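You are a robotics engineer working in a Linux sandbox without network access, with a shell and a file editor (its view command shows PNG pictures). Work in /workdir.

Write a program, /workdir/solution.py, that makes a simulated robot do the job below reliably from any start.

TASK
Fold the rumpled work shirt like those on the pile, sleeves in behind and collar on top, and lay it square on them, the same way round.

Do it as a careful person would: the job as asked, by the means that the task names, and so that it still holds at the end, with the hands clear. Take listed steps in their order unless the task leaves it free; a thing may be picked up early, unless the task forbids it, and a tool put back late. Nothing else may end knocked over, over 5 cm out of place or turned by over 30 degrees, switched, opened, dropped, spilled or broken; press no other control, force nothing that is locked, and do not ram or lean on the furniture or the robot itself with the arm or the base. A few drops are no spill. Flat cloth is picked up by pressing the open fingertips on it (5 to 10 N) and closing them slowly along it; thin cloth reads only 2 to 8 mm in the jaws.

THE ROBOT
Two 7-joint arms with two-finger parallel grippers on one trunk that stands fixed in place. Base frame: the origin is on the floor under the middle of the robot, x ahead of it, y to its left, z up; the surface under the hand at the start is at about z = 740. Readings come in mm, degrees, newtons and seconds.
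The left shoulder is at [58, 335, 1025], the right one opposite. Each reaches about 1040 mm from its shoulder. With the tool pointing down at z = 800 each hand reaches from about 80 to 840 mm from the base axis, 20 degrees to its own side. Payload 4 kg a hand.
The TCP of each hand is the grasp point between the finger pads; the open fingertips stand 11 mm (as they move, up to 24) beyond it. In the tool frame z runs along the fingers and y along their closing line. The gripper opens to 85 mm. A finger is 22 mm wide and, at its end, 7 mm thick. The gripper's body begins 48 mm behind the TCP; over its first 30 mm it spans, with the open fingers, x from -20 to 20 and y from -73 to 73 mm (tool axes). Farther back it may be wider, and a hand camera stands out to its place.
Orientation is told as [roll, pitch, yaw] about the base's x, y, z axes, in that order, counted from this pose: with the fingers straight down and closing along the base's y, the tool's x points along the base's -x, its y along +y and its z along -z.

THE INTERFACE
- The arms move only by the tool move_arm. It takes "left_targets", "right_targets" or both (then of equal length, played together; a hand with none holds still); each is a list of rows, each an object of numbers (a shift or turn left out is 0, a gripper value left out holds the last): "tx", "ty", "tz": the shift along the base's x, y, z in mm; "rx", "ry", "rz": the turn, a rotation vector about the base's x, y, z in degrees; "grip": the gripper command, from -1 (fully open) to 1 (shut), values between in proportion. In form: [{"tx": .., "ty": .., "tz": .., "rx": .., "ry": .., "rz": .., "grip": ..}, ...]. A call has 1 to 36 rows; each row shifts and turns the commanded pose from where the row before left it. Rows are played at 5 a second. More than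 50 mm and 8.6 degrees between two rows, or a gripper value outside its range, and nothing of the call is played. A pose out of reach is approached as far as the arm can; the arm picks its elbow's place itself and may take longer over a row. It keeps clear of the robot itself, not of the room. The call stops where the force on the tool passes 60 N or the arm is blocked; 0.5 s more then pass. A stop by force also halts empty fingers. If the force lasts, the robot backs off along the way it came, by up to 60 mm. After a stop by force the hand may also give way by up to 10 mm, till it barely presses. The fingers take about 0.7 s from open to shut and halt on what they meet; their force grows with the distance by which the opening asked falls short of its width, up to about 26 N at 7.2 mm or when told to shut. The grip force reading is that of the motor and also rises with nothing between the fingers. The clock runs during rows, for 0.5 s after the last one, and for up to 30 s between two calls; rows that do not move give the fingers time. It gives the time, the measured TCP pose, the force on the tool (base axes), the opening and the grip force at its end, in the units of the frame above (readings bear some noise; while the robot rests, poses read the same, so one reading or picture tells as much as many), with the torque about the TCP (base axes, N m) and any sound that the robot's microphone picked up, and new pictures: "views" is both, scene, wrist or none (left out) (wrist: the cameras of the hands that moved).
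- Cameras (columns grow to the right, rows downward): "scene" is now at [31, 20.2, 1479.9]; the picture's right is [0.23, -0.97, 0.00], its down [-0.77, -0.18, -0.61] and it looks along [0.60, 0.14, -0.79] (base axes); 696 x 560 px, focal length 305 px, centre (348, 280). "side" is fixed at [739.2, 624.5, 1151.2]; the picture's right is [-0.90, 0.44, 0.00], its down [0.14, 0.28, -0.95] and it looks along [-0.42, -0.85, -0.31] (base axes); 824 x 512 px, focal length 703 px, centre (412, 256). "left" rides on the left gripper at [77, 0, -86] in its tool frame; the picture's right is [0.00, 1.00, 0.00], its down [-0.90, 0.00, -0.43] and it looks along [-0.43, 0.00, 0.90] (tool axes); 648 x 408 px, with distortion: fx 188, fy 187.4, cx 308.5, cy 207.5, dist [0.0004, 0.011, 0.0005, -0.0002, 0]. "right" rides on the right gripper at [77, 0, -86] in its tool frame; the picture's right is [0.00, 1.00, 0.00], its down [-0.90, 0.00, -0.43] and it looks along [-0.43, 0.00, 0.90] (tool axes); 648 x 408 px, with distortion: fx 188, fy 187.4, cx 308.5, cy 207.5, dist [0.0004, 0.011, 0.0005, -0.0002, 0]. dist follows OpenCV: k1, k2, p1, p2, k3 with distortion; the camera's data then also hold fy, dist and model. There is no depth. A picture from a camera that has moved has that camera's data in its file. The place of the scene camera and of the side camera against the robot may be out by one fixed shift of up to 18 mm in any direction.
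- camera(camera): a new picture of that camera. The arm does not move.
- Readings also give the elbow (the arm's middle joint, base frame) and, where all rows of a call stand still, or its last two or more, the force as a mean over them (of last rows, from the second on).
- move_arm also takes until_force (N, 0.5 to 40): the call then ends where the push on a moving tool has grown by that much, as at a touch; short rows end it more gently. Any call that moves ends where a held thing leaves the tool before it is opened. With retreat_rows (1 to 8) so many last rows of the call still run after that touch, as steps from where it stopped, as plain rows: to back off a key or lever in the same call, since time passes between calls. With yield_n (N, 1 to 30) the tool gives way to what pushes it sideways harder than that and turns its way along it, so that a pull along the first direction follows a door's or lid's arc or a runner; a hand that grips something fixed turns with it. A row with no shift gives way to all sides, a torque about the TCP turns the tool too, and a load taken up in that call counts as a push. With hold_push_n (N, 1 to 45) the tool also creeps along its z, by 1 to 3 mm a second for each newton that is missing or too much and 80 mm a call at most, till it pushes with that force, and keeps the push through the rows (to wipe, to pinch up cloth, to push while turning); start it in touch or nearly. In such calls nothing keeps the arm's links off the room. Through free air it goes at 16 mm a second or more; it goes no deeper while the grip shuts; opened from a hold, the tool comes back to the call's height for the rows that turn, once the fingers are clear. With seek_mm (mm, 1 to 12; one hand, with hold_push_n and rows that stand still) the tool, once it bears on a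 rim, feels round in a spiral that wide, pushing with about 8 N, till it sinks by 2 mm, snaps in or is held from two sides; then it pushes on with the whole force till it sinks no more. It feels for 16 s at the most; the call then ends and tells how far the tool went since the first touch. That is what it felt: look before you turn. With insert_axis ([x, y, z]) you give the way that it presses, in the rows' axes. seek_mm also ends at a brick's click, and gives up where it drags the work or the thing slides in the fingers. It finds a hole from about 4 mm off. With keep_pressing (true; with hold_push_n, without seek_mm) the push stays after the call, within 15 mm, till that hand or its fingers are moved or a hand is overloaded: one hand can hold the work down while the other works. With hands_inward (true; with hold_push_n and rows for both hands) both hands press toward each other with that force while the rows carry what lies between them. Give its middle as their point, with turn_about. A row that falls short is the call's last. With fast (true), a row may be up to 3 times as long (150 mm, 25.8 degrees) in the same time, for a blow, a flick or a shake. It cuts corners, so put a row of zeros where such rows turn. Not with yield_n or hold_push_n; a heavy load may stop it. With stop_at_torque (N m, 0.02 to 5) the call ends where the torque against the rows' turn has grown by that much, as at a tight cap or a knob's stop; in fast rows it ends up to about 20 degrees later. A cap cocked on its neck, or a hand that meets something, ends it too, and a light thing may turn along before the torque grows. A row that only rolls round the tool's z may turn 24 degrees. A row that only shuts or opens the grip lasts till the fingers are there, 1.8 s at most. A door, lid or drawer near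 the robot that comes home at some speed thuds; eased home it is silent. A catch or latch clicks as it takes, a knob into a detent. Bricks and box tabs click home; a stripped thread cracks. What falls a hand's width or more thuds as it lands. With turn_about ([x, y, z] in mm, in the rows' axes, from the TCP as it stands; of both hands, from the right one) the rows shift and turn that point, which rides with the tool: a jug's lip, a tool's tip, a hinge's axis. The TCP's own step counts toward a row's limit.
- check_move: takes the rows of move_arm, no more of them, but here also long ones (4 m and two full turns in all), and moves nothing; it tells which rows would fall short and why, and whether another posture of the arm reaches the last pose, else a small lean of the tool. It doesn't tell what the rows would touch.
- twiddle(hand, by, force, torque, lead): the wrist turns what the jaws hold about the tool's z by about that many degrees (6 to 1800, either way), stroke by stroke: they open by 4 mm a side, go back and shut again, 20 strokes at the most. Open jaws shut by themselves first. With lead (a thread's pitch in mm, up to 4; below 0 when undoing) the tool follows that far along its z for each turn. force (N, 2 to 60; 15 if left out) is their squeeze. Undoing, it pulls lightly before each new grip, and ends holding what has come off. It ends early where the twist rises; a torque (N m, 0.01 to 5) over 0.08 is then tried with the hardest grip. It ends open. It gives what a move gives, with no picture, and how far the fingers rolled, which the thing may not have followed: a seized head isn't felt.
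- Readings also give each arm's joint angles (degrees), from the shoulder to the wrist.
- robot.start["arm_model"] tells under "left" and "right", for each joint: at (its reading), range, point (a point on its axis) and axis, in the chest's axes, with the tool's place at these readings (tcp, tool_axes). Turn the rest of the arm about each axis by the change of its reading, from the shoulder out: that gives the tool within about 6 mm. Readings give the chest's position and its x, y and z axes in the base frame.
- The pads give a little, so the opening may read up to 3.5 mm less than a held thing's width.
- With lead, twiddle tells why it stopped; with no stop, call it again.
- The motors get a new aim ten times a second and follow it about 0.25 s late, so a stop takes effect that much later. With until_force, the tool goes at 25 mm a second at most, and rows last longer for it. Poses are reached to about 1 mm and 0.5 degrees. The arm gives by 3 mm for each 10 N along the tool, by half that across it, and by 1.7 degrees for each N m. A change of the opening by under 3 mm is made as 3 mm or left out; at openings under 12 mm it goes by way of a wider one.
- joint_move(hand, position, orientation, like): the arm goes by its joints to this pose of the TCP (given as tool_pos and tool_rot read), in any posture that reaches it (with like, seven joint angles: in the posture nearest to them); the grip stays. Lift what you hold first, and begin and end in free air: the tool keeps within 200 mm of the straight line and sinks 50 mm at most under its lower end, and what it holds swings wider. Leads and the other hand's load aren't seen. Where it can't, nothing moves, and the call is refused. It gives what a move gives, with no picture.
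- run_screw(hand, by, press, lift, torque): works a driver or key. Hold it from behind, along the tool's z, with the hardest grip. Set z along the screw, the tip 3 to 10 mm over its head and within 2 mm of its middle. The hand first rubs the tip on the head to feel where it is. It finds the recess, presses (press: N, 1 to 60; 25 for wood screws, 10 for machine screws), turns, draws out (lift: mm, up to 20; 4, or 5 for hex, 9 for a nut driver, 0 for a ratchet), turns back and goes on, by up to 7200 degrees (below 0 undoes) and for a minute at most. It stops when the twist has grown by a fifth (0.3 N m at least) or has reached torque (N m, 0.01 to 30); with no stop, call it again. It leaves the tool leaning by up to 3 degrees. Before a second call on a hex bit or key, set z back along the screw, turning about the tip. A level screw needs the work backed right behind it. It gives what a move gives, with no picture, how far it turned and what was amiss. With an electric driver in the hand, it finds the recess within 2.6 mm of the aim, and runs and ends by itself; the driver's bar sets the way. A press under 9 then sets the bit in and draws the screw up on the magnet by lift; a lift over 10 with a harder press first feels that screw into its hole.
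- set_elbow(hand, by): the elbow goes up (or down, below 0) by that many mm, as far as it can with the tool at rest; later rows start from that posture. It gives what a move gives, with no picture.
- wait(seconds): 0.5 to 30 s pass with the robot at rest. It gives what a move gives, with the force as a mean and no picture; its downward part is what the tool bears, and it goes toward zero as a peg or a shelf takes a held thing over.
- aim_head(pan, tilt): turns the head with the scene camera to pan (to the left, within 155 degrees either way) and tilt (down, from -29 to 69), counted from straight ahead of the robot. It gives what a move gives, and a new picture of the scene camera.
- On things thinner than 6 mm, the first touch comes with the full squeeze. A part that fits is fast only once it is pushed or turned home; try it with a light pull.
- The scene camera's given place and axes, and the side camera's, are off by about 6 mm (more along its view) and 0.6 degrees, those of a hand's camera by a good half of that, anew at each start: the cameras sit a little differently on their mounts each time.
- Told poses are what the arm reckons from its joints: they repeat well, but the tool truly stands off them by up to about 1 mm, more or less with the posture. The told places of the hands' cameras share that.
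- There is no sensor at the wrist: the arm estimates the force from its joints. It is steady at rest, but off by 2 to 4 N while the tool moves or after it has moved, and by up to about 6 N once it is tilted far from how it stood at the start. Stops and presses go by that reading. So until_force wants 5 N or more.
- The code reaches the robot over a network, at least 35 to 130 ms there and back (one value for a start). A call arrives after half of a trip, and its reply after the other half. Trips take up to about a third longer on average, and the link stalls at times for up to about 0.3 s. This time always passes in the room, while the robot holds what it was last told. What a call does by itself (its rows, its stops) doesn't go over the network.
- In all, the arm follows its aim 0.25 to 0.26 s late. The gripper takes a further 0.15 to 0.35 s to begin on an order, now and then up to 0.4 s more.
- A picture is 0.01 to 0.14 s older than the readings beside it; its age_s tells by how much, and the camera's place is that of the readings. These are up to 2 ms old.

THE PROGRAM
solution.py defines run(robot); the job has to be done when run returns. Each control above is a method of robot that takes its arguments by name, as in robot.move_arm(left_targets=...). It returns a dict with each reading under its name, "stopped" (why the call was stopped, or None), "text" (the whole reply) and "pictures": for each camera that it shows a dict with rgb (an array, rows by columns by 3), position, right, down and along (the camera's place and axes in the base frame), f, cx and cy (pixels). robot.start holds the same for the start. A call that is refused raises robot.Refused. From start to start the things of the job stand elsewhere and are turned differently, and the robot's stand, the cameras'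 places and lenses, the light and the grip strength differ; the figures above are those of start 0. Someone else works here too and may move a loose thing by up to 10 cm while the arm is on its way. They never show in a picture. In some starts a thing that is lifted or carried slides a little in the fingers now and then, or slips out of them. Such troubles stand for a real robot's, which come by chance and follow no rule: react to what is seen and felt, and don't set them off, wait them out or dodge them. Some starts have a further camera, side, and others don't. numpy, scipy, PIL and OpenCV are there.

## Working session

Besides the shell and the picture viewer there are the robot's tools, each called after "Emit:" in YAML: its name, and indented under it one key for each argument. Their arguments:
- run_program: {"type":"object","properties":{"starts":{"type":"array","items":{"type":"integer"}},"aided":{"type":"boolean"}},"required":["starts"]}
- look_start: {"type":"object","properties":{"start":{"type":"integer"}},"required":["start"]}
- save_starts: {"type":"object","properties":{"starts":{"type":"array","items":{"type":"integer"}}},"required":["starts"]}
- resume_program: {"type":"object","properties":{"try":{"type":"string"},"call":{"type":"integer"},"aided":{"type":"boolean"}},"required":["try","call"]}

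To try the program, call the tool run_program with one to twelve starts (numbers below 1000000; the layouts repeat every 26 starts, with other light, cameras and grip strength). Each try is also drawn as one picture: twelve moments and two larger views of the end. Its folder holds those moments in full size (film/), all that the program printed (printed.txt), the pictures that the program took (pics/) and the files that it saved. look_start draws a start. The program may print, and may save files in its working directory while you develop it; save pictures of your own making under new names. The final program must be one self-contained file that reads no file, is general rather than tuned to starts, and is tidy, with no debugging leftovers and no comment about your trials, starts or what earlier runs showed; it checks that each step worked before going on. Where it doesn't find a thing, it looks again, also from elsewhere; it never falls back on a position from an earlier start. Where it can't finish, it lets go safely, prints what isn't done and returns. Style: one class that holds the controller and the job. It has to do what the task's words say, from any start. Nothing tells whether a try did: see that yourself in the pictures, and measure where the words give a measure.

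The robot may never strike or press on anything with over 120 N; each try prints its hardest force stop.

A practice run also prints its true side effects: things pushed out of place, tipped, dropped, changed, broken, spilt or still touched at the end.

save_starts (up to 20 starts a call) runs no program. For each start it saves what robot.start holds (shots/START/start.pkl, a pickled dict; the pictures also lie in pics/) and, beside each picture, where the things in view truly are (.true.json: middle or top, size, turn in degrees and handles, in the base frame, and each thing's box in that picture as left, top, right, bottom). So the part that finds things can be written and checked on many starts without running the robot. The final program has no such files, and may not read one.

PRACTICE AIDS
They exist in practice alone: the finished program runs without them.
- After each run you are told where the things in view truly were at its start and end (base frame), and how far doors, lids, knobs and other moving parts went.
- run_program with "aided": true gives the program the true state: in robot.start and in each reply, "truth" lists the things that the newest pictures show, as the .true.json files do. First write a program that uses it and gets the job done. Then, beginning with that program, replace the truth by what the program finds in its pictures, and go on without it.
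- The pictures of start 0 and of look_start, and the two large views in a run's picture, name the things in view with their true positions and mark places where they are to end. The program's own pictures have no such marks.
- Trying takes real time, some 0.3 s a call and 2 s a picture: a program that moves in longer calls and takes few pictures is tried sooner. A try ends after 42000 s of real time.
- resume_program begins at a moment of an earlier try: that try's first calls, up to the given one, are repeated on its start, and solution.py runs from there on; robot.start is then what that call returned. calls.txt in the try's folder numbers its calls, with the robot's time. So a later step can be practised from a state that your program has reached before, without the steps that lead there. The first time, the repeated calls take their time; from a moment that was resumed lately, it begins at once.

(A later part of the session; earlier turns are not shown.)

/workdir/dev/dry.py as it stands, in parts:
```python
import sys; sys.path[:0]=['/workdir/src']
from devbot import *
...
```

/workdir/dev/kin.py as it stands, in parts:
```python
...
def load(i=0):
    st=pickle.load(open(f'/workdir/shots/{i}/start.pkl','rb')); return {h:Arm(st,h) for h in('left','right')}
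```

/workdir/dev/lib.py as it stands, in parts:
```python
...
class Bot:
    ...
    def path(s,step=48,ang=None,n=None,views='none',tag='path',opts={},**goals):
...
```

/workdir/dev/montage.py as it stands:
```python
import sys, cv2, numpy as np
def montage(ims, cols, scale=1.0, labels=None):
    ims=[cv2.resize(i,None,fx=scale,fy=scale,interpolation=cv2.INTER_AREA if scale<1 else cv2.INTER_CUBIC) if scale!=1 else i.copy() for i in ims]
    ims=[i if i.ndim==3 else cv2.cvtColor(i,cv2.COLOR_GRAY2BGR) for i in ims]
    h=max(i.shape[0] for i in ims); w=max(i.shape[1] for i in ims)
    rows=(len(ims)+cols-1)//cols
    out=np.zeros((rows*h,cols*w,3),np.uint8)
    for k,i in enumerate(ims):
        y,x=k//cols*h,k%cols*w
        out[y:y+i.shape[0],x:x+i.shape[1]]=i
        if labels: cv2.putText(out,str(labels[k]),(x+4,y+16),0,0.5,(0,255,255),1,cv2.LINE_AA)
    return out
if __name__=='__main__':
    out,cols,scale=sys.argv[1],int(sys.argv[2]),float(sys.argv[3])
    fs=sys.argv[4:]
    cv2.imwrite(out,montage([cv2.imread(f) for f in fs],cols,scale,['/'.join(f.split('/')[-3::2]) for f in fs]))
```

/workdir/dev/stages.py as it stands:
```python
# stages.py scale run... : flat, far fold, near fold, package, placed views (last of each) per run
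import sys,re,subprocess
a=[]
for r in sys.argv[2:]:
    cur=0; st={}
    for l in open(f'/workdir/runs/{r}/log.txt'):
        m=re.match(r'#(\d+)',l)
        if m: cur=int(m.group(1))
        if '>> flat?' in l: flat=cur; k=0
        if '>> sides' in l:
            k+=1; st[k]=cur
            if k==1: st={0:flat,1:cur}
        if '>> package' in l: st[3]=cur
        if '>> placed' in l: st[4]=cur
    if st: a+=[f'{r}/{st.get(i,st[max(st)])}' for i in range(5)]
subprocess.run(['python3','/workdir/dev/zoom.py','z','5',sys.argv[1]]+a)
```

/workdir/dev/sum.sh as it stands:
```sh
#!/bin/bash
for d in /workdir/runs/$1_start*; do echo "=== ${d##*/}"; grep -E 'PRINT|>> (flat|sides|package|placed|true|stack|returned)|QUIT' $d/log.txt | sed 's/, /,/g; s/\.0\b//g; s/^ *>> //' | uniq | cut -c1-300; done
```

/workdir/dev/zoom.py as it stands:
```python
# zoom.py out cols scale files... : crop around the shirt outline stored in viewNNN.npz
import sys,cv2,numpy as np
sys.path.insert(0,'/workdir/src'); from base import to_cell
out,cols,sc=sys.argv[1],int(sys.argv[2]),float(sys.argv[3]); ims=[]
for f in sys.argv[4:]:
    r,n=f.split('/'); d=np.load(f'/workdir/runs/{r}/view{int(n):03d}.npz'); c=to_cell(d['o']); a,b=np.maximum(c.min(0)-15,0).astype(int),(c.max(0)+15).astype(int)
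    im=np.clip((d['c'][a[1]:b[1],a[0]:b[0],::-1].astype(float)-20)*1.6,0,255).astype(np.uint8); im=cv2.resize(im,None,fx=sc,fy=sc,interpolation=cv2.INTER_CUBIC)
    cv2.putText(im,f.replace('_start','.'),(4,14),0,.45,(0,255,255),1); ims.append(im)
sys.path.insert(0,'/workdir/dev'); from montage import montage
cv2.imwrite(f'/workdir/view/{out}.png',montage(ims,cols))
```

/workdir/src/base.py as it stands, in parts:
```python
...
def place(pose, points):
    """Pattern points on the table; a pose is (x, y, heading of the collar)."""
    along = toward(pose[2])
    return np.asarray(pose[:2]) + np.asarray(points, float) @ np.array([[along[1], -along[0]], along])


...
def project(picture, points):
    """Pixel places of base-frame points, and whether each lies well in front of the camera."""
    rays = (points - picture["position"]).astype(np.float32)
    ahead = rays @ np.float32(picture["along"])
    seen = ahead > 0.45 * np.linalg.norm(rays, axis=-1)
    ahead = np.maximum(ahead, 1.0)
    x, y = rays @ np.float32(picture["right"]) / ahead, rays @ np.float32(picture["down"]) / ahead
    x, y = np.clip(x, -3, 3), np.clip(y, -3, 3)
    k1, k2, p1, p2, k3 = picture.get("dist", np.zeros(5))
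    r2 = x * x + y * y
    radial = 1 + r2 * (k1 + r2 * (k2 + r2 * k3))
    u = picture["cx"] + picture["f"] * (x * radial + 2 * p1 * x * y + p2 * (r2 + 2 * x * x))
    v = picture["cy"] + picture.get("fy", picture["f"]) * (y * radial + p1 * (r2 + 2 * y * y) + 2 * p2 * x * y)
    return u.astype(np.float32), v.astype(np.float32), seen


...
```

```bash
cd /workdir; python3 - <<'E'
import glob,re,numpy as np
for d in sorted(glob.glob('runs/0[12]*_start*')):
    try: L=open(d+'/log.txt').read().split('\n')
    except: continue
    if int(d.split('/')[1][:3])<16: continue
    out=[];span=None
    for l in L:
        if 'lay<lay_by_side' in l or 'lay<lay_by_diag' in l:
            m=re.findall(r'[LR]\[(-?\d+), (-?\d+), (-?\d+)\] w([\d.]+)',l)
            if len(m)==2:
                a,b=np.array(m,float); span=('S' if 'by_side' in l else 'D',int(np.hypot(*(a-b)[:2])),a[3],b[3])
        if '>> flat?' in l and span:
            g=dict(re.findall(r'(\w+)=([-\d.]+|True|False)',l))
            out.append(f"   {span} collar={g.get('collar')} len={g.get('length')} skew={g.get('skew')} hem={g.get('hem')} w={g.get('width')} up={g.get('up')} cr={g.get('creases')}"); span=None
    print(d); print('\n'.join(out))
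E
```

```text
runs/016_start1
   ('D', 679, np.float64(7.7), np.float64(2.9)) collar=12.8 len=647.0 skew=1.3 hem=12.0 w=185.8 up=0.0 cr=0.029
   ('S', 537, np.float64(2.4), np.float64(2.9)) collar=1.3 len=654.3 skew=1.3 hem=2.8 w=474.2 up=1.0 cr=0.0
   ('S', 537, np.float64(4.0), np.float64(2.9)) collar=2.1 len=660.3 skew=0.282 hem=2.8 w=462.4 up=0.0 cr=0.024
runs/016_start11
   ('D', 658, np.float64(6.7), np.float64(3.5)) collar=12.0 len=601.6 skew=21.4 hem=4.7 w=381.0 up=0.0 cr=0.027
   ('S', 537, np.float64(2.3), np.float64(3.2)) collar=4.6 len=640.1 skew=0.575 hem=2.3 w=469.2 up=1.0 cr=0.001
   ('S', 536, np.float64(3.2), np.float64(2.9)) collar=1.4 len=656.3 skew=0.92 hem=1.2 w=462.3 up=0.0 cr=0.002
runs/016_start18

runs/016_start21
   ('D', 686, np.float64(6.9), np.float64(4.3)) collar=12.5 len=656.4 skew=3.1 hem=7.9 w=366.6 up=0.0 cr=0.028
   ('S', 536, np.float64(2.4), np.float64(3.2)) collar=1.3 len=653.0 skew=0.12 hem=0.496 w=466.1 up=1.0 cr=0.027
   ('S', 535, np.float64(2.4), np.float64(2.4)) collar=2.3 len=650.3 skew=0.649 hem=2.7 w=464.9 up=0.0 cr=0.044
   ('S', 535, np.float64(4.3), np.float64(3.2)) collar=1.5 len=649.2 skew=0.195 hem=3.8 w=448.8 up=1.0 cr=0.092
   ('S', 536, np.float64(3.2), np.float64(2.4)) collar=1.3 len=651.6 skew=1.1 hem=2.0 w=453.2 up=0.0 cr=0.072
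   ('D', 688, np.float64(3.2), np.float64(3.6)) collar=12.4 len=639.4 skew=2.8 hem=10.1 w=377.0 up=0.0 cr=0.033
   ('S', 537, np.float64(3.2), np.float64(3.6)) collar=1.7 len=650.9 skew=0.551 hem=2.1 w=468.2 up=1.0 cr=0.04
   ('S', 537, np.float64(4.3), np.float64(2.4)) collar=2.0 len=653.5 skew=0.798 hem=1.4 w=466.2 up=0.0 cr=0.016
runs/016_start22
   ('D', 695, np.float64(5.3), np.float64(3.5)) collar=13.0 len=648.3 skew=3.7 hem=10.3 w=377.6 up=0.0 cr=0.036
   ('S', 537, np.float64(2.4), np.float64(3.3)) collar=1.4 len=644.5 skew=1.4 hem=0.688 w=472.7 up=1.0 cr=0.035
   ('S', 537, np.float64(2.9), np.float64(2.9)) collar=1.1 len=654.4 skew=0.791 hem=1.2 w=461.3 up=0.0 cr=0.008
runs/016_start8
   ('D', 653, np.float64(6.7), np.float64(2.9)) collar=11.9 len=620.0 skew=8.8 hem=5.0 w=380.3 up=0.0 cr=0.024
   ('S', 535, np.float64(2.6), np.float64(3.2)) collar=2.3 len=654.2 skew=1.5 hem=2.6 w=472.0 up=1.0 cr=0.001
   ('S', 538, np.float64(2.6), np.float64(2.9)) collar=3.0 len=639.4 skew=3.8 hem=2.9 w=463.2 up=0.0 cr=0.061
   ('S', 536, np.float64(2.9), np.float64(2.9)) collar=1.5 len=651.6 skew=0.155 hem=2.9 w=470.1 up=1.0 cr=0.043
   ('S', 536, np.float64(3.2), np.float64(1.9)) collar=3.4 len=643.7 skew=2.5 hem=0.001 w=449.8 up=0.0 cr=0.049
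   ('D', 720, np.float64(3.2), np.float64(4.5)) collar=10.0 len=632.2 skew=4.3 hem=17.7 w=320.9 up=0.0 cr=0.035
   ('D', 721, np.float64(3.5), np.float64(3.2)) collar=9.4 len=646.7 skew=9.5 hem=16.0 w=314.6 up=0.0 cr=0.03
   ('D', 688, np.float64(3.8), np.float64(3.8)) collar=9.3 len=649.2 skew=11.9 hem=15.4 w=306.2 up=0.0 cr=0.029
runs/017_start12

runs/017_start20

runs/017_start22

runs/017_start3

runs/017_start6

runs/017_start9

runs/018_start100

runs/018_start126

runs/018_start152

runs/018_start22

runs/018_start48

runs/018_start74

runs/019_start20

runs/019_start22

runs/019_start3

runs/019_start48

runs/019_start74

runs/019_start9

runs/020_start18
   ('D', 673, np.float64(6.0), np.float64(2.8)) collar=11.8 len=591.5 skew=18.4 hem=5.8 w=376.9 up=0.0 cr=0.027
   ('S', 541, np.float64(2.5), np.float64(2.5)) collar=3.0 len=603.3 skew=0.433 hem=2.2 w=433.2 up=1.0 cr=0.093
   ('S', 535, np.float64(2.8), np.float64(3.2)) collar=1.8 len=659.8 skew=2.4 hem=0.652 w=462.3 up=0.0 cr=0.043
runs/020_start21
   ('D', 690, np.float64(6.4), np.float64(4.1)) collar=12.9 len=646.2 skew=5.0 hem=10.7 w=388.3 up=0.0 cr=0.029
   ('S', 541, np.float64(2.4), np.float64(3.6)) collar=1.4 len=652.4 skew=1.5 hem=2.6 w=473.2 up=1.0 cr=0.012
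   ('S', 547, np.float64(2.4), np.float64(2.4)) collar=1.9 len=646.6 skew=3.1 hem=2.0 w=460.1 up=0.0 cr=0.041
runs/020_start22
   ('D', 656, np.float64(6.4), np.float64(3.5)) collar=9.5 len=690.7 skew=49.5 hem=3.6 w=444.2 up=0.0 cr=0.063
   ('D', 720, np.float64(2.4), np.float64(4.8)) collar=15.0 len=572.1 skew=1.2 hem=1.3 w=243.0 up=0.0 cr=0.023
   ('D', 715, np.float64(2.4), np.float64(4.0)) collar=1.5 len=665.8 skew=13.4 hem=9.4 w=174.6 up=0.0 cr=0.021
   ('S', 540, np.float64(2.9), np.float64(3.3)) collar=2.0 len=628.7 skew=4.4 hem=4.3 w=432.7 up=1.0 cr=0.097
   ('S', 529, np.float64(2.9), np.float64(2.4)) collar=2.3 len=634.9 skew=2.8 hem=2.9 w=408.5 up=0.0 cr=0.061
   ('S', 565, np.float64(2.9), np.float64(3.3)) collar=0.95 len=638.3 skew=1.8 hem=3.4 w=446.2 up=1.0 cr=0.043
   ('S', 531, np.float64(2.9), np.float64(3.3)) collar=2.6 len=649.1 skew=0.518 hem=0.457 w=450.2 up=0.0 cr=0.018
runs/020_start3
   ('D', 600, np.float64(5.2), np.float64(3.2)) collar=8.7 len=591.7 skew=0.374 hem=13.2 w=369.1 up=0.0 cr=0.024
   ('D', 710, np.float64(2.3), np.float64(3.2)) collar=15.0 len=632.6 skew=0.242 hem=1.4 w=198.0 up=0.0 cr=0.028
   ('D', 719, np.float64(1.6), np.float64(2.9)) collar=15.0 len=600.9 skew=1.2 hem=5.4 w=373.0 up=0.0 cr=0.041
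   ('D', 720, np.float64(2.3), np.float64(2.9)) collar=9.5 len=640.9 skew=39.5 hem=3.1 w=519.9 up=0.0 cr=0.035
   ('S', 540, np.float64(3.2), np.float64(2.3)) collar=7.4 len=568.4 skew=0.576 hem=3.7 w=443.3 up=0.0 cr=0.029
   ('S', 541, np.float64(2.3), np.float64(2.3)) collar=5.1 len=536.2 skew=12.3 hem=4.2 w=468.0 up=0.0 cr=0.041
   ('D', 689, np.float64(3.6), np.float64(2.9)) collar=6.6 len=599.1 skew=10.3 hem=13.9 w=178.6 up=0.0 cr=0.028
   ('S', 541, np.float64(2.9), np.float64(3.2)) collar=1.0 len=650.4 skew=2.1 hem=1.5 w=458.7 up=1.0 cr=0.016
   ('S', 557, np.float64(2.9), np.float64(2.9)) collar=0.949 len=647.6 skew=1.8 hem=3.3 w=447.2 up=0.0 cr=0.016
runs/020_start6
   ('D', 603, np.float64(6.5), np.float64(7.9)) collar=10.2 len=617.3 skew=11.1 hem=2.2 w=264.7 up=0.0 cr=0.083
   ('D', 713, np.float64(2.4), np.float64(6.5)) collar=7.8 len=657.6 skew=25.1 hem=9.2 w=181.8 up=0.0 cr=0.04
   ('D', 721, np.float64(2.9), np.float64(3.1)) collar=8.1 len=652.8 skew=16.8 hem=10.9 w=268.7 up=0.0 cr=0.073
   ('D', 719, np.float64(2.4), np.float64(3.1)) collar=13.9 len=521.1 skew=1.3 hem=0.694 w=228.2 up=0.0 cr=0.005
   ('D', 721, np.float64(3.6), np.float64(2.9)) collar=4.9 len=559.2 skew=28.4 hem=20.9 w=240.7 up=0.0 cr=0.008
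   ('S', 540, np.float64(3.1), np.float64(2.9)) collar=1.3 len=621.0 skew=4.9 hem=5.1 w=420.8 up=1.0 cr=0.075
   ('S', 531, np.float64(2.4), np.float64(2.9)) collar=3.1 len=636.2 skew=1.2 hem=1.7 w=448.5 up=0.0 cr=0.034
runs/020_start8
   ('D', 661, np.float64(6.7), np.float64(3.2)) collar=12.3 len=644.3 skew=3.2 hem=6.3 w=375.0 up=0.0 cr=0.023
   ('S', 541, np.float64(2.9), np.float64(2.9)) collar=1.3 len=655.6 skew=0.909 hem=1.9 w=478.4 up=1.0 cr=0.012
   ('S', 552, np.float64(2.9), np.float64(1.9)) collar=1.6 len=658.7 skew=1.7 hem=1.5 w=454.6 up=0.0 cr=0.028
runs/021_start1
   ('D', 679, np.float64(6.4), np.float64(4.0)) collar=12.8 len=655.2 skew=6.7 hem=12.7 w=168.7 up=0.0 cr=0.028
   ('S', 540, np.float64(2.4), np.float64(3.2)) collar=1.8 len=649.3 skew=0.733 hem=0.568 w=466.2 up=1.0 cr=0.043
   ('S', 557, np.float64(2.4), np.float64(2.4)) collar=2.4 len=658.7 skew=1.7 hem=0.878 w=470.0 up=0.0 cr=0.022
   ('S', 541, np.float64(2.4), np.float64(2.9)) collar=2.4 len=658.5 skew=2.1 hem=1.7 w=454.2 up=1.0 cr=0.007
   ('S', 578, np.float64(2.4), np.float64(2.4)) collar=1.2 len=662.4 skew=0.156 hem=0.455 w=474.0 up=0.0 cr=0.0
   ('D', 720, np.float64(2.4), np.float64(4.0)) collar=7.3 len=701.1 skew=11.2 hem=1.2 w=145.7 up=0.0 cr=0.022
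   ('D', 715, np.float64(2.4), np.float64(4.5)) collar=4.3 len=577.7 skew=27.6 hem=26.7 w=245.9 up=1.0 cr=0.024
   ('S', 541, np.float64(2.9), np.float64(2.4)) collar=2.0 len=650.1 skew=3.2 hem=0.863 w=468.5 up=0.0 cr=0.0
runs/021_start11
   ('D', 675, np.float64(6.7), np.float64(2.9)) collar=12.5 len=649.1 skew=6.7 hem=11.7 w=180.2 up=0.0 cr=0.031
   ('S', 541, np.float64(3.2), np.float64(3.5)) collar=2.2 len=654.6 skew=1.6 hem=2.1 w=471.3 up=1.0 cr=0.0
   ('S', 558, np.float64(3.2), np.float64(2.3)) collar=0.852 len=663.5 skew=0.013 hem=1.0 w=466.1 up=0.0 cr=0.0
runs/021_start18
   ('D', 658, np.float64(8.0), np.float64(2.8)) collar=12.5 len=618.7 skew=25.7 hem=7.7 w=374.5 up=0.0 cr=0.035
   ('S', 540, np.float64(2.5), np.float64(2.8)) collar=1.5 len=641.8 skew=2.4 hem=2.4 w=458.4 up=1.0 cr=0.012
   ('S', 538, np.float64(3.2), np.float64(2.8)) collar=3.9 len=625.5 skew=3.3 hem=5.6 w=454.2 up=0.0 cr=0.062
   ('S', 568, np.float64(2.8), np.float64(2.8)) collar=2.5 len=662.7 skew=0.688 hem=0.046 w=460.8 up=1.0 cr=0.005
   ('S', 567, np.float64(3.2), np.float64(2.5)) collar=2.6 len=658.2 skew=0.68 hem=0.1 w=476.0 up=0.0 cr=0.001
runs/021_start21
   ('D', 686, np.float64(8.4), np.float64(4.1)) collar=13.1 len=641.3 skew=4.6 hem=9.4 w=382.6 up=0.0 cr=0.039
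   ('S', 541, np.float64(2.4), np.float64(3.6)) collar=2.1 len=643.6 skew=1.5 hem=1.1 w=460.0 up=1.0 cr=0.052
   ('S', 551, np.float64(3.2), np.float64(2.8)) collar=1.7 len=658.1 skew=0.959 hem=0.934 w=466.8 up=0.0 cr=0.004
runs/021_start6
   ('D', 632, np.float64(7.9), np.float64(2.9)) collar=8.9 len=546.0 skew=22.2 hem=12.3 w=227.4 up=0.0 cr=0.027
   ('D', 720, np.float64(3.1), np.float64(2.4)) collar=4.9 len=564.2 skew=32.1 hem=21.8 w=142.1 up=1.0 cr=0.051
   ('S', 535, np.float64(3.1), np.float64(3.1)) collar=1.3 len=607.4 skew=3.9 hem=2.6 w=428.4 up=0.0 cr=0.022
   ('S', 553, np.float64(2.4), np.float64(3.1)) collar=1.9 len=613.8 skew=6.1 hem=3.5 w=402.3 up=1.0 cr=0.08
   ('S', 530, np.float64(2.4), np.float64(2.9)) collar=1.5 len=622.1 skew=0.828 hem=2.6 w=416.1 up=0.0 cr=0.064
   ('S', 530, np.float64(3.1), np.float64(3.1)) collar=1.6 len=607.8 skew=4.9 hem=1.6 w=370.0 up=1.0 cr=0.109
   ('D', 574, np.float64(4.8), np.float64(3.1)) collar=15.0 len=645.4 skew=4.2 hem=3.4 w=268.0 up=0.0 cr=0.047
   ('S', 541, np.float64(3.1), np.float64(2.9)) collar=15.0 len=593.0 skew=2.6 hem=8.9 w=337.7 up=0.0 cr=0.037
   ('D', 718, np.float64(2.9), np.float64(3.6)) collar=11.2 len=601.8 skew=31.2 hem=1.3 w=498.6 up=0.0 cr=0.021
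runs/021_start8
   ('D', 686, np.float64(7.0), np.float64(3.8)) collar=11.9 len=633.0 skew=17.7 hem=7.4 w=387.5 up=0.0 cr=0.032
   ('S', 539, np.float64(2.6), np.float64(3.2)) collar=1.4 len=656.8 skew=1.2 hem=1.4 w=470.4 up=1.0 cr=0.008
   ('S', 548, np.float64(3.2), np.float64(2.6)) collar=0.897 len=656.7 skew=1.8 hem=0.755 w=472.6 up=0.0 cr=0.017
```

```bash
cd /workdir; bash dev/sum.sh 021 | grep -vE '^flat' | cut -c1-330
```

```text
=== 021_start1
sides held=[[236.7,583.8],[222.6,12.2]] stops=[98,42] pose=[618.3,-324.9,90.5] edges=[[-244,88.1],[-243.1,97],[-241.8,104.3],[-300.5,103.6],[-297.5,102.6]] neck=[1.1,656.3]
PRINT Attempt 1 did not work out: the first side is not folded straight.
sides held=[[230.8,585.9],[222.7,11.4]] stops=[98,42] pose=[647.8,-301.6,90.3] edges=[[-241.6,92.4],[-239.1,102.9],[-238.4,107.6],[-337.7,110.3],[-305.1,110.9]] neck=[-2.6,660.8]
sides held=[[-295.9,554.3],[-226.7,10]] stops=[72,82] pose=[647.8,-301.6,90.3] edges=[[-129.6,86.4],[-133.1,96.9],[-136.4,103.6],[-139.7,108.3],[-137.2,108.9]] neck=[-6.2,659.5]
PRINT Attempt 2 did not work out: the sides are not folded straight.
sides held=[[243.7,559.6],[218.8,5.3]] stops=[98,42] pose=[613.3,-319.3,92.6] edges=[[-239.6,108.8],[-243.1,111.8],[-245.9,114.1],[-277.6,113.2],[-274.2,118.6]] neck=[-0.9,650.2]
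QUIT
=== 021_start11
sides held=[[245.5,585.7],[221.5,13.7]] stops=[98,42] pose=[576.2,-278.9,89.8] edges=[[-236.4,131.6],[-236.8,139.3],[-239.3,142.8],[-317.8,140.3],[-292.1,137.9]] neck=[-0.7,663]
sides held=[[-289.2,550.4],[-221.9,8.1]] stops=[55.5,48] pose=[576.2,-278.9,89.8] edges=[[-104.4,125.6],[-114.8,133.3],[-125.3,134.8],[-137.8,134.3],[-138.2,133.9]] neck=[-3.1,661.6]
package pose=[578,59.3,90.3] edges=[[-129.9,132.1],[-131.7,132.3],[-135.5,134.5],[-135.4,134.7],[-135.2,134.9],[-135,135],[-136.8,135.2]] ends=[[1.2,323.2],[-1,331.1],[-1.3,322.7],[2.3,334.4],[4.2,314.2]] neck=[-11.4,320.5]
PRINT The folded shirt measures 270 by 334 mm.
stack pose=[577.8,59.3,90.2] held=[[112.2,36.7],[-114.7,32.4]] hang=289.5
true corners=[[146.2,143.8],[-143.5,148.2],[-128.9,-161.1],[127.1,-160.5]] centre=[0.1,-5.1] neck=[2.5,164.1] own=[[-35.9,130.2],[91.9,117.8],[78.7,77.5],[-55.6,88]] top=42
placed edges=[[-135.1,131.6],[-137.2,133.4],[-149.2,139.5],[-152.3,143.6],[-152.2,145.7]] ends=[[-174.5,158.2],[-172.7,182.8],[-171.9,171.7],[-171.4,184.4],[-169.9,159.3]] print=[1.7,1] slant=-1 creases=0.023
PRINT On the pile it overhangs by 12 mm,and its print is 2 mm off the middle.
PRINT The shirt lies folded on the pile.
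=== 021_start18
sides held=[[234.2,577.3],[220.7,8.5]] stops=[98,42] pose=[632.6,147.1,90.5] edges=[[-240.3,119.8],[-239.3,124.8],[-239.9,132.2],[-312.5,131.6],[-291.4,130.6]] neck=[7.1,658.1]
sides held=[[-283.7,555.2],[-229.3,12.2]] stops=[68.3,61.4] pose=[632.6,147.1,90.5] edges=[[-132.2,107.8],[-139.2,116.8],[-143.9,124.2],[-140.5,127.6],[-135.4,126.7]] neck=[1.8,656.7]
package pose=[626.5,185.8,86.1] edges=[[-134.6,136.1],[-133.8,133.5],[-134.2,132.8],[-132.5,132.1],[-129.9,133.2],[-131.9,132.7],[-131,128]] ends=[[-3.9,331.5],[-3.2,353.9],[-2.1,335.3],[4.9,354.4],[7.6,334.5]] neck=[-3.8,335.8]
PRINT The folded shirt measures 265 by 354 mm.
stack pose=[626.7,185.8,86.1] held=[[107.2,44.4],[-116.8,30.3]] hang=309.4
true corners=[[149,150],[-130,156],[-130,-165],[130,-181]] centre=[7,-15] neck=[4,172] own=[[-45,122],[117,75],[116,82],[-3,72]] top=39
placed edges=[[-140.4,129.6],[-134.8,133.2],[-133.2,138.8],[-137.5,148.5],[-137.8,144.2]] ends=[[-173.1,163],[-174.9,185.2],[-182.5,173.6],[-184.1,188],[-185.9,166.1]] print=[-10.2,12.6] slant=-1.9 creases=0.019
PRINT On the pile it overhangs by 8 mm,and its print is 10 mm off the middle.
PRINT The shirt lies folded on the pile.
=== 021_start21
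sides held=[[226.7,583.1],[223.8,11]] stops=[98,42] pose=[592.8,-367.4,87.8] edges=[[-240.4,140],[-240.8,145.8],[-244.5,148],[-334.3,146.1],[-296.4,135.9]] neck=[0.5,655.3]
sides held=[[-291.1,551.6],[-226.9,8.7]] stops=[48.5,42.8] pose=[592.8,-367.4,87.8] edges=[[-118.6,132],[-124.7,141.7],[-128.1,142.1],[-124,142.4],[-118.7,133.9]] neck=[-3.6,654.2]
package pose=[612.6,-40,90.1] edges=[[-134.6,135.4],[-136.6,135.4],[-136.6,137.5],[-138.5,137.5],[-136.5,137.5],[-134.4,133.6],[-132.4,127.6]] ends=[[6.1,332.1],[2.1,344.1],[-2,320],[-4.1,329.9],[-2.1,315.9]] neck=[-1.2,320]
PRINT The folded shirt measures 272 by 344 mm.
stack pose=[612.8,-40,90.1] held=[[118.8,31.6],[-117.4,37.4]] hang=299.1
true corners=[[156.7,146.6],[-147.9,121.6],[-130.6,-177.6],[136.9,-161.1]] centre=[6.6,-12.5] neck=[-2.8,161.9] own=[[-59.8,126],[152,144.9],[149.2,91.4],[-83.7,71.6]] top=43
placed edges=[[-140,140.8],[-140.4,141.9],[-156.1,152],[-161.7,159.7],[-153.4,158.4]] ends=[[-182.1,150.6],[-182.6,173.1],[-177.1,166.6],[-177.2,188.3],[-175.9,169.5]] print=[-2.3,1.3] slant=1.7 creases=0.022
PRINT On the pile it overhangs by 24 mm,and its print is 2 mm off the middle.
true corners=[[156.7,146.6],[-147.9,121.6],[-130.6,-177.6],[136.9,-161.1]] centre=[6.6,-12.5] neck=[-2.8,161.9] own=[[-59.8,126],[152,144.9],[149.2,91.4],[-83.7,71.6]] top=43
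true corners=[[160,144.5],[-145.5,123.9],[-132.7,-176.2],[135.1,-163.6]] centre=[7.8,-12.6] neck=[-0.3,162.4] own=[[-57.3,126.7],[154.1,142],[152.3,88.5],[-81.2,72.2]] top=43
returned pose=[624.5,-585.6,15.3] home=[626.2,-586.3,14.7]
PRINT The shirt lies folded on the pile.
=== 021_start6
QUIT
=== 021_start8
sides held=[[219.7,583.4],[224.5,10.9]] stops=[98,42] pose=[605.9,-312.8,88.2] edges=[[-241.4,123.1],[-238.9,123.5],[-243.6,130.6],[-338.4,124.2],[-289.9,120.4]] neck=[1,657.2]
sides held=[[-288.9,550.1],[-224.6,8.4]] stops=[71.6,62.4] pose=[605.9,-312.8,88.2] edges=[[-129.4,113.1],[-130.8,117.4],[-139.6,124.9],[-142.3,122.2],[-142.1,118.1]] neck=[-2.2,656.4]
package pose=[606.9,40.6,88.8] edges=[[-131.7,132.6],[-132.5,131.8],[-131.3,131],[-130.1,130.2],[-128.9,129.4],[-127.7,128.6],[-126.5,129.7]] ends=[[3.2,347.2],[1.8,356.1],[-4.7,337.4],[-1.2,333],[-2.4,329.8]] neck=[-1.3,334.8]
PRINT The folded shirt measures 260 by 358 mm.
stack pose=[607.1,40.6,89] held=[[114.4,30.6],[-114.3,36.4]] hang=313.4
true corners=[[126.3,165.8],[-170.4,128.2],[-119.3,-191.2],[131.6,-165.4]] centre=[-2.7,-22.6] neck=[-5.9,129.6] own=[[-123.4,145.8],[92.3,175.2],[105.3,57.8],[-26.2,52.6]] top=46
placed edges=[[-131.4,139.3],[-146.5,141.7],[-157.6,148.1],[-162.9,149.8],[-157.5,142.6]] ends=[[-201.2,153.5],[-195.5,177.8],[-184.5,168],[-176.4,181.2],[-175.6,172.8]] print=[-2,-38.2] slant=2.1 creases=0.04
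PRINT On the pile it overhangs by 23 mm,and its print is 2 mm off the middle.
true corners=[[126.3,165.8],[-170.4,128.2],[-119.3,-191.2],[131.6,-165.4]] centre=[-2.7,-22.6] neck=[-5.9,129.6] own=[[-123.4,145.8],[92.3,175.2],[105.3,57.8],[-26.2,52.6]] top=46
true corners=[[126.2,166.4],[-165.1,123.7],[-120.2,-191.2],[131.3,-165.6]] centre=[-2.6,-22.2] neck=[-6.1,130.5] own=[[-125.7,143],[93.1,174.4],[105.5,57.7],[-25.7,52.8]] top=46
returned pose=[527.6,-715.6,16.6] home=[537.7,-710.7,19.4]
PRINT The shirt lies folded on the pile.
```

```bash
cd /workdir; python3 dev/stages.py 1.0 021_start11 021_start18 021_start21 021_start8
```

```text
(no output)
```

View /workdir/view/z.png

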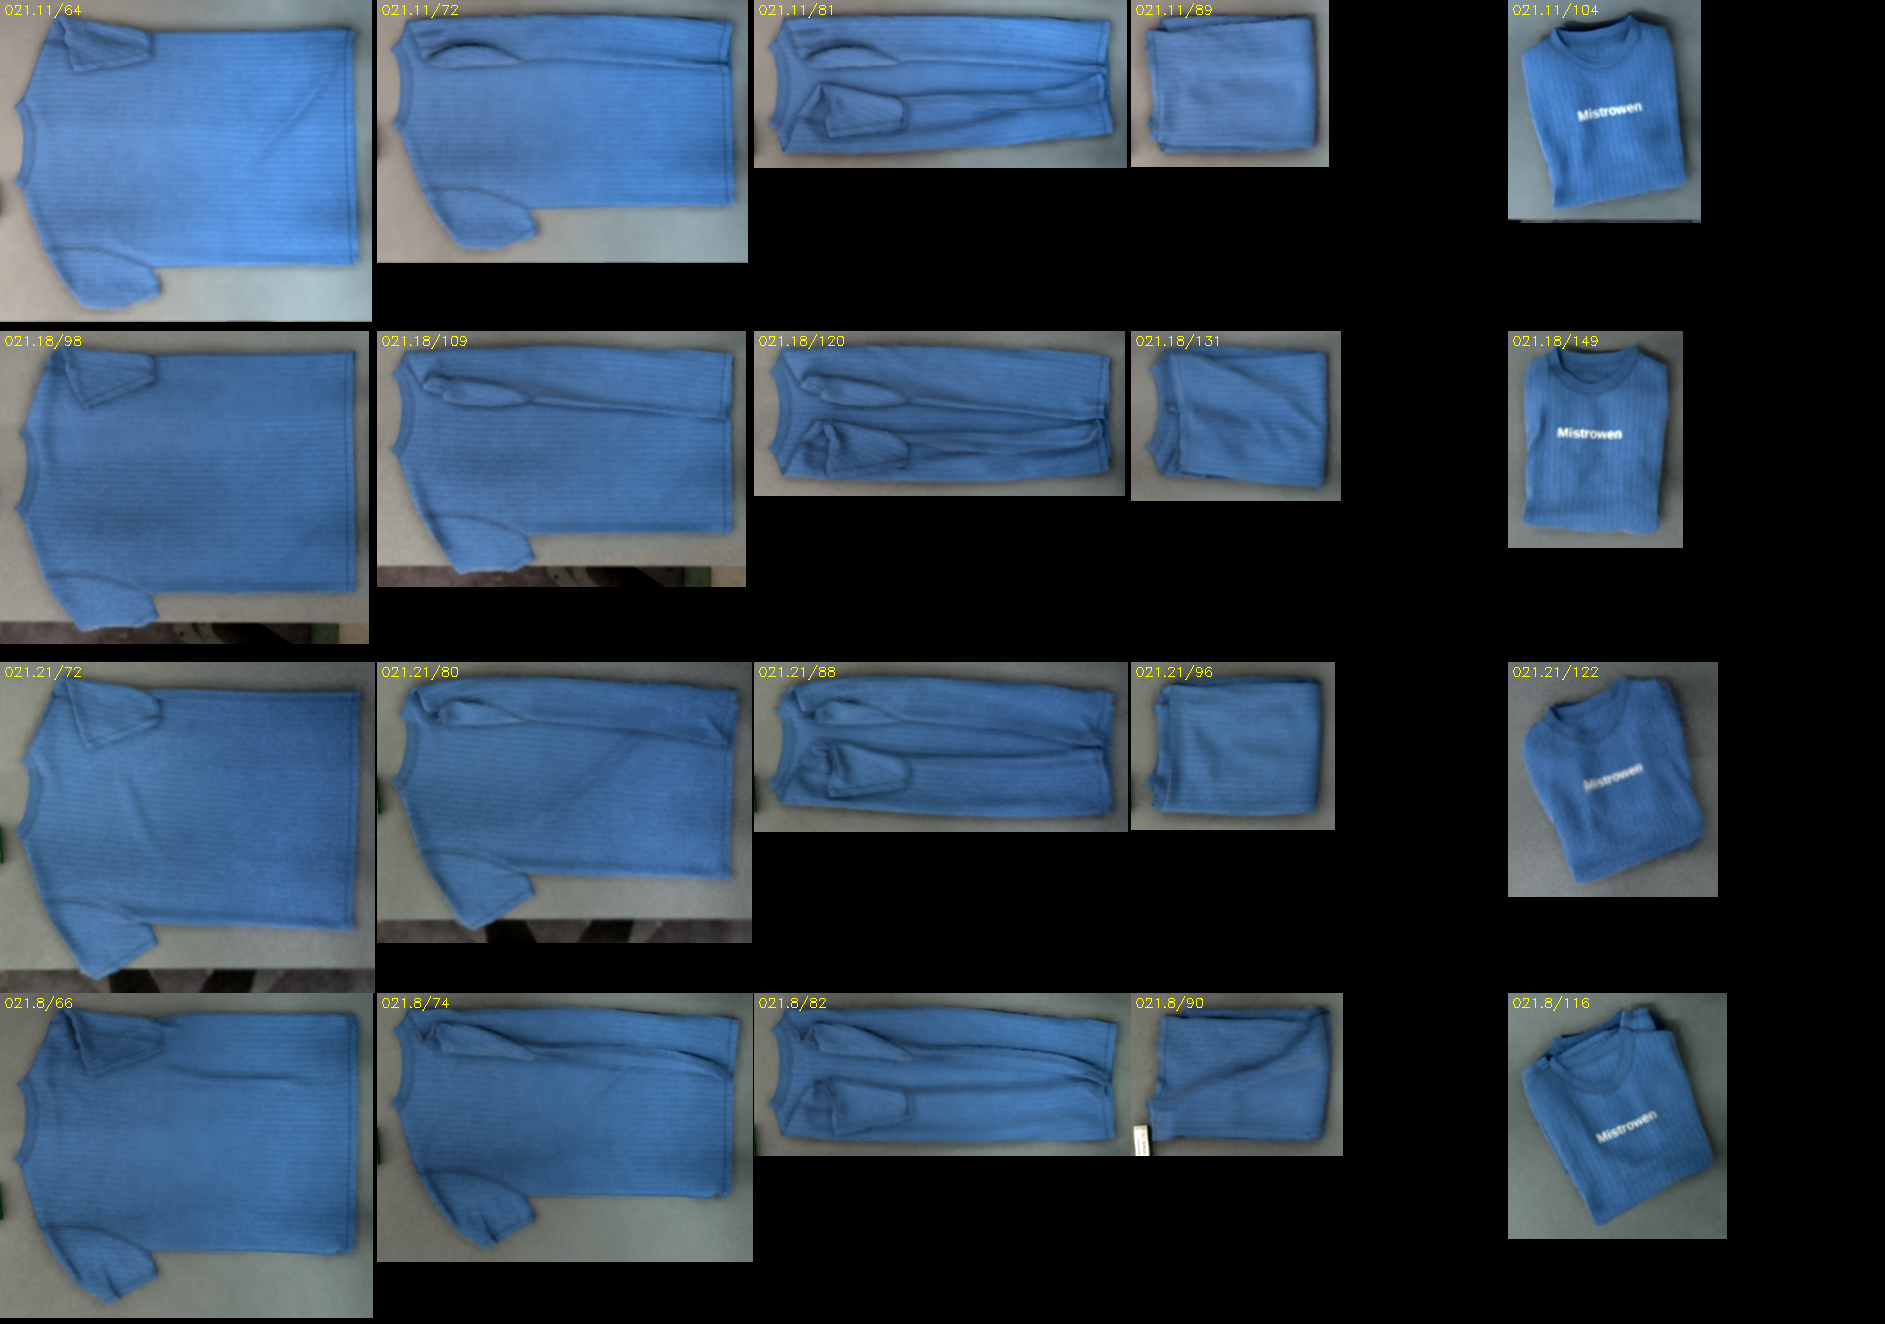

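```bash
cd /workdir; grep -nE 'fold_over|release<fold_side|pinch<take|sides' runs/021_start1/log.txt | cut -c1-220 | head -40; ls runs/021_start1/pics | sed -n 1,200p | tr '\n' ' ' | cut -c1-1500; cat dev/pics.py
```

```text
45:#36 [88.9|465] pinch<take(8) L[577, -91, 776] w6.7 t7 F1 j3,7:-7,-40 R[441, -430, 1074] w85.1 t0 F2 j3,7:14,18 
67:#54 [138.3|1677] pinch<take(6) L[502, -7, 770] w2.4 t0 F1 j3,7:-9,51 R[893, -344, 773] w3.2 t21 F2 j3,7:11,10 
82:#67 [169.9|2163] pinch<take(6) L[358, 232, 771] w2.4 t2 F1 j3,7:13,-25 R[400, -321, 770] w2.4 t1 F2 j3,7:16,-17 
92:#75 [192.7|2534] pinch<take(6) L[850, 261, 758] w3.5 t15 F2 j3,7:2,27 R[841, -311, 758] w3.2 t14 F1 j3,7:0,28 
93:#76 [195.3|2638] fold_over<fold_side(9) L[709, 264, 755] w3.5 t0 F3 j3,7:6,23 R[654, -315, 755] w3.2 t0 F3 j3,7:2,24 
94:#77 [197.4|2727] release<fold_side(5) L[673, 265, 844] w23.7 t0 F0 j3,7:6,23 R[604, -315, 845] w24.0 t0 F4 j3,7:1,24 
98:   >> sides held=[[236.7, 583.8], [222.6, 12.2]] stops=[98.0, 42.0] pose=[618.3, -324.9, 90.5] edges=[[-244.0, 88.1], [-243.1, 97.0], [-241.8, 104.3], [-300.5, 103.6], [-297.5, 102.6]] neck=[1.1, 656.3]
119:#94 [232.1|2916] pinch<take(6) L[359, 256, 771] w2.4 t3 F2 j3,7:9,-22 R[384, -318, 770] w2.9 t2 F1 j3,7:21,-11 
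132:#105 [261.0|3353] pinch<take(6) L[374, 225, 771] w2.4 t1 F2 j3,7:14,-28 R[426, -348, 770] w2.4 t0 F1 j3,7:4,-33 
145:#116 [287.4|3781] pinch<take(6) L[875, 284, 759] w3.5 t21 F2 j3,7:3,35 R[870, -288, 759] w2.9 t20 F1 j3,7:-14,27 
146:#117 [290.2|3857] fold_over<fold_side(10) L[741, 289, 755] w3.5 t0 F3 j3,7:12,29 R[686, -293, 755] w2.9 t0 F1 j3,7:-9,18 
147:#118 [292.3|3915] release<fold_side(5) L[706, 289, 845] w23.7 t0 F2 j3,7:11,29 R[635, -295, 844] w24.0 t0 F0 j3,7:-10,18 
151:   >> sides held=[[230.8, 585.9], [222.7, 11.4]] stops=[98.0, 42.0] pose=[647.8, -301.6, 90.3] edges=[[-241.6, 92.4], [-239.1, 102.9], [-238.4, 107.6], [-337.7, 110.3], [-305.1, 110.9]] neck=[-2.6, 660.8]
156:#125 [310.0|4123] pinch<take(6) L[350, 250, 756] w2.4 t3 F2 j3,7:13,-20 R[421, -292, 755] w4.5 t0 F2 j3,7:19,-25 
157:#126 [312.6|4185] fold_over<fold_side(10) L[573, 255, 754] w2.4 t0 F1 j3,7:21,-23 R[567, -294, 754] w4.5 t0 F3 j3,7:21,-29 
158:#127 [314.6|4240] release<fold_side(5) L[608, 256, 844] w23.7 t0 F1 j3,7:24,-27 R[616, -294, 844] w24.3 t0 F2 j3,7:24,-34 
164:   >> sides held=[[-295.9, 554.3], [-226.7, 10.0]] stops=[72.0, 82.0] pose=[647.8, -301.6, 90.3] edges=[[-129.6, 86.4], [-133.1, 96.9], [-136.4, 103.6], [-139.7, 108.3], [-137.2, 108.9]] neck=[-6.2, 659.5]
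165:PRINT Attempt 2 did not work out: the sides are not folded straight.
183:#144 [352.8|4440] pinch<take(8) L[566, 351, 772] w1.9 t8 F0 j3,7:-6,7 R[441, -410, 1074] w84.8 t0 F2 j3,7:13,14 
208:#165 [402.2|5155] pinch<take(6) L[558, 236, 770] w2.9 t0 F1 j3,7:14,-70 R[440, -410, 1075] w85.1 t0 F3 j3,7:38,19 
231:#184 [448.7|6061] pinch<take(6) L[407, -55, 770] w2.9 t0 F1 j3,7:-11,45 R[835, -429, 771] w1.9 t13 F2 j3,7:16,30 
242:#194 [470.3|6296] pinch<take(6) L[405, -53, 770] w2.9 t0 F4 j3,7:-13,43 R[832, -442, 771] w2.4 t13 F4 j3,7:1,24 
252:#202 [495.2|6703] pinch<take(6) L[831, 250, 757] w4.5 t13 F2 j3,7:-3,26 R[832, -304, 757] w2.9 t12 F2 j3,7:-2,23 
253:#203 [497.6|6764] fold_over<fold_side(8) L[683, 248, 755] w4.5 t0 F3 j3,7:-1,21 R[650, -316, 754] w2.9 t0 F4 j3,7:-1,21 
254:#204 [500.3|6822] release<fold_side(5) L[647, 246, 845] w24.3 t0 F1 j3,7:-1,20 R[601, -319, 843] w24.0 t0 F0 j3,7:-1,20 
258:   >> sides held=[[243.7, 559.6], [218.8, 5.3]] stops=[98.0, 42.0] pose=[613.3, -319.3, 92.6] edges=[[-239.6, 108.8], [-243.1, 111.8], [-245.9, 114.1], [-277.6, 113.2], [-274.2, 118.6]] neck=[-0.9, 650.2]
263:#211 [519.0|6996] pinch<take(6) L[328, 237, 757] w2.9 t7 F2 j3,7:11,-36 R[388, -314, 756] w3.5 t1 F1 j3,7:6,-26 
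264:#212 [521.5|7062] fold_over<fold_side(9) L[516, 247, 754] w2.9 t0 F1 j3,7:26,-50 R[537, -309, 754] w3.5 t0 F1 j3,7:10,-30 
000_left.json 000_left.png 000_right.json 000_right.png 000_scene.json 000_scene.png 000_side.json 000_side.png 005_left.json 005_left.png 005_right.json 005_right.png 006_left.json 006_left.png 006_right.json 006_right.png 007_right.json 007_right.png 009_right.json 009_right.png 011_right.json 011_right.png 017_right.json 017_right.png 022_left.json 022_left.png 022_right.json 022_right.png 023_left.json 023_left.png 023_right.json 023_right.png 027_left.json 027_left.png 033_left.json 033_left.png 038_scene.json 038_scene.png 039_left.json 039_left.png 039_right.json 039_right.png 040_left.json 040_left.png 040_right.json 040_right.png 050_scene.json 050_scene.png 051_scene.json 051_scene.png 052_right.json 052_right.png 060_scene.json 060_scene.png 061_scene.json 061_scene.png 063_left.json 063_left.png 063_right.json 063_right.png 065_left.json 065_left.png 065_right.json 065_right.png 072_scene.json 072_scene.png 073_scene.json 073_scene.png 075_left.json 075_left.png 075_right.json 075_right.png 076_left.json 076_left.png 076_right.json 076_right.png 087_scene.json 087_scene.png 088_scene.json 088_scene.png 090_left.json 090_left.png 090_right.json 090_right.png 091_left.json 091_left.png 091_right.json 091_right.png 096_scene.json 096_scene.png 098_left.json 098_left.png 098_right.json 098_right.png 099_left.json 099_left.png 099_right.json 099_right.png 105_right.json 105_right.png 106_right.json 106_right.png 108_left.json 108_left.png 108_right.json 108_right.png 1
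# usage: pics.py out cols scale cam crop(x0,y0,x1,y1|-) run...   : all pictures of a camera (after start) in the runs
import sys,glob,cv2; sys.path.insert(0,'/workdir/dev')
from montage import montage
out,cols,scale,cam,crop=sys.argv[1:6]
ims=[];lab=[]
for r in sys.argv[6:]:
    for f in sorted(glob.glob(f'/workdir/runs/{r}/pics/*_{cam}.png') if '/' not in r else glob.glob('/workdir/runs/'+r.replace('/','/pics/')+'*.png')):
        if '/000_' in f: continue
        im=cv2.imread(f)
        if crop!='-': x0,y0,x1,y1=map(int,crop.split(',')); im=im[y0:y1,x0:x1]
        ims.append(im); lab.append(f.split('/')[3].replace('_start','/')+' '+f.split('/')[-1][:-4])
cv2.imwrite('/workdir/view/'+out+'.png',montage(ims,int(cols),float(scale),lab))
```

```bash
cd /workdir; for r in 021_start11 021_start21 021_start8 021_start18; do echo $r; grep -E 'fold_over|release<fold_side' runs/$r/log.txt | cut -c1-220; done
```

```text
021_start11
#69 [186.3|2416] fold_over<fold_side(10) L[676, 314, 755] w3.5 t0 F2 j3,7:24,57 R[616, -273, 754] w2.3 t0 F2 j3,7:0,33 
#70 [188.6|2468] release<fold_side(5) L[639, 315, 844] w23.5 t0 F3 j3,7:26,57 R[565, -273, 844] w23.5 t0 F3 j3,7:0,32 
#78 [207.9|2711] fold_over<fold_side(12) L[523, 270, 753] w3.2 t0 F2 j3,7:22,-28 R[528, -268, 754] w2.9 t0 F3 j3,7:18,-29 
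#79 [210.2|2799] release<fold_side(5) L[558, 270, 844] w24.1 t0 F1 j3,7:26,-33 R[578, -269, 844] w24.1 t0 F4 j3,7:23,-32 
021_start21
#77 [194.5|2470] fold_over<fold_side(9) L[713, 212, 754] w4.3 t0 F2 j3,7:3,25 R[633, -357, 753] w2.4 t0 F1 j3,7:-10,29 
#78 [196.6|2522] release<fold_side(5) L[676, 214, 844] w24.4 t0 F0 j3,7:4,25 R[582, -355, 844] w24.4 t0 F1 j3,7:-12,30 
#85 [215.4|2858] fold_over<fold_side(11) L[565, 183, 755] w5.2 t0 F2 j3,7:27,-25 R[550, -354, 754] w3.6 t0 F2 j3,7:18,-19 
#86 [217.6|2931] release<fold_side(5) L[602, 181, 846] w23.9 t0 F0 j3,7:31,-29 R[600, -355, 845] w24.4 t0 F2 j3,7:22,-24 
021_start8
#71 [186.1|2372] fold_over<fold_side(9) L[723, 275, 755] w3.5 t0 F2 j3,7:20,32 R[647, -310, 755] w2.9 t0 F1 j3,7:3,36 
#72 [189.1|2436] release<fold_side(5) L[687, 277, 844] w24.3 t0 F2 j3,7:20,33 R[597, -309, 842] w23.7 t0 F0 j3,7:3,35 
#79 [204.3|2600] fold_over<fold_side(10) L[552, 239, 754] w2.9 t0 F2 j3,7:27,-26 R[545, -302, 754] w3.2 t0 F1 j3,7:15,-36 
#80 [207.0|2688] release<fold_side(5) L[588, 238, 843] w24.0 t0 F1 j3,7:31,-32 R[594, -304, 845] w24.0 t0 F1 j3,7:18,-39 
021_start18
#104 [254.3|3406] fold_over<fold_side(10) L[721, 730, 754] w3.5 t10 F2 j3,7:0,-19 R[667, 154, 755] w2.0 t12 F3 j3,7:13,8 
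#105 [257.3|3503] release<fold_side(5) L[685, 731, 844] w23.5 t6 F1 j3,7:0,-17 R[617, 153, 844] w24.0 t6 F2 j3,7:12,5 
#115 [276.9|3680] fold_over<fold_side(10) L[560, 700, 754] w3.2 t0 F1 j3,7:-1,-1 R[571, 160, 754] w2.8 t0 F1 j3,7:-15,87 
#116 [279.2|3750] release<fold_side(5) L[595, 700, 845] w24.0 t0 F1 j3,7:-1,-2 R[621, 161, 844] w24.0 t8 F2 j3,7:-15,89 
```

```bash
cd /workdir; cat > dev/scenetop.py <<'E'
# scenetop.py out RUN/picno/x,y,heading ... : scene picture projected on the table, in the shirt's frame, with lines at +-140
import sys,json,cv2,numpy as np
sys.path.insert(0,'/workdir/src'); sys.path.insert(0,'/workdir/dev')
from base import *; from montage import montage
ims=[]
for a in sys.argv[2:]:
    r,n,p=a.split('/'); pose=np.array(eval(p),float)
    f=f'/workdir/runs/{r}/pics/{int(n):03d}_scene'; j=json.load(open(f+'.json')); im=cv2.imread(f+'.png')
    pic={k:np.array(j[k],float) for k in('position','right','down','along')}; pic.update(f=j['f'],cx=j['cx'],cy=j['cy'])
    A,B=np.meshgrid(np.arange(300,-400,-1.0),np.arange(720,-60,-1.0),indexing='ij')
    xy=place(pose,np.dstack([A,B]).reshape(-1,2)).reshape(A.shape+(2,))
    u,v,_=project(pic,np.dstack([xy,np.full(A.shape,745.)])); o=cv2.remap(im,u,v,cv2.INTER_CUBIC)
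    for c in(140,0,-140,-240): o[300-c,::4]=(0,255,255)
    cv2.putText(o,r+' '+n,(4,14),0,.5,(0,255,255),1); ims.append(o)
cv2.imwrite(f'/workdir/view/{sys.argv[1]}.png',montage(ims,3))
E
ls runs/021_start1/pics | grep scene | tr '\n' ' '; echo; ls runs/021_start11/pics | grep scene | tr '\n' ' '; cat runs/021_start1/pics/096_scene.json | head -c 600
```

```text
000_scene.json 000_scene.png 038_scene.json 038_scene.png 050_scene.json 050_scene.png 051_scene.json 051_scene.png 060_scene.json 060_scene.png 061_scene.json 061_scene.png 072_scene.json 072_scene.png 073_scene.json 073_scene.png 087_scene.json 087_scene.png 088_scene.json 088_scene.png 096_scene.json 096_scene.png 118_scene.json 118_scene.png 119_scene.json 119_scene.png 130_scene.json 130_scene.png 131_scene.json 131_scene.png 142_scene.json 142_scene.png 152_scene.json 152_scene.png 174_scene.json 174_scene.png 175_scene.json 175_scene.png 182_scene.json 182_scene.png 183_scene.json 183_scene.png 196_scene.json 196_scene.png 197_scene.json 197_scene.png 203_scene.json 203_scene.png 204_scene.json 204_scene.png 225_scene.json 225_scene.png 226_scene.json 226_scene.png 233_scene.json 233_scene.png 242_scene.json 242_scene.png 
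000_scene.json 000_scene.png 038_scene.json 038_scene.png 048_scene.json 048_scene.png 049_scene.json 049_scene.png 055_scene.json 055_scene.png 056_scene.json 056_scene.png 067_scene.json 067_scene.png 068_scene.json 068_scene.png 077_scene.json 077_scene.png 078_scene.json 078_scene.png 088_scene.json 088_scene.png 098_scene.json 098_scene.png 107_scene.json 107_scene.png 119_scene.json 119_scene.png 120_scene.json 120_scene.png 121_scene.json 121_scene.png {"position": [44.1, -14.6, 1497.0], "right": [-0.1441, -0.9896, 0.0], "down": [-0.6634, 0.0966, -0.742], "along": [0.7343, -0.1069, -0.6704], "f": 293.8, "cx": 348.0, "cy": 280.0, "age_s": 0.046}
```

```bash
cd /workdir; python3 dev/scenetop.py st 021_start1/96/618.3,-324.9,90.5 021_start1/142/647.8,-301.6,90.3 021_start11/88/576.2,-278.9,89.8 021_start1/152/647.8,-301.6,90.3 021_start11/98/576.2,-278.9,89.8
```

```text
(no output)
```

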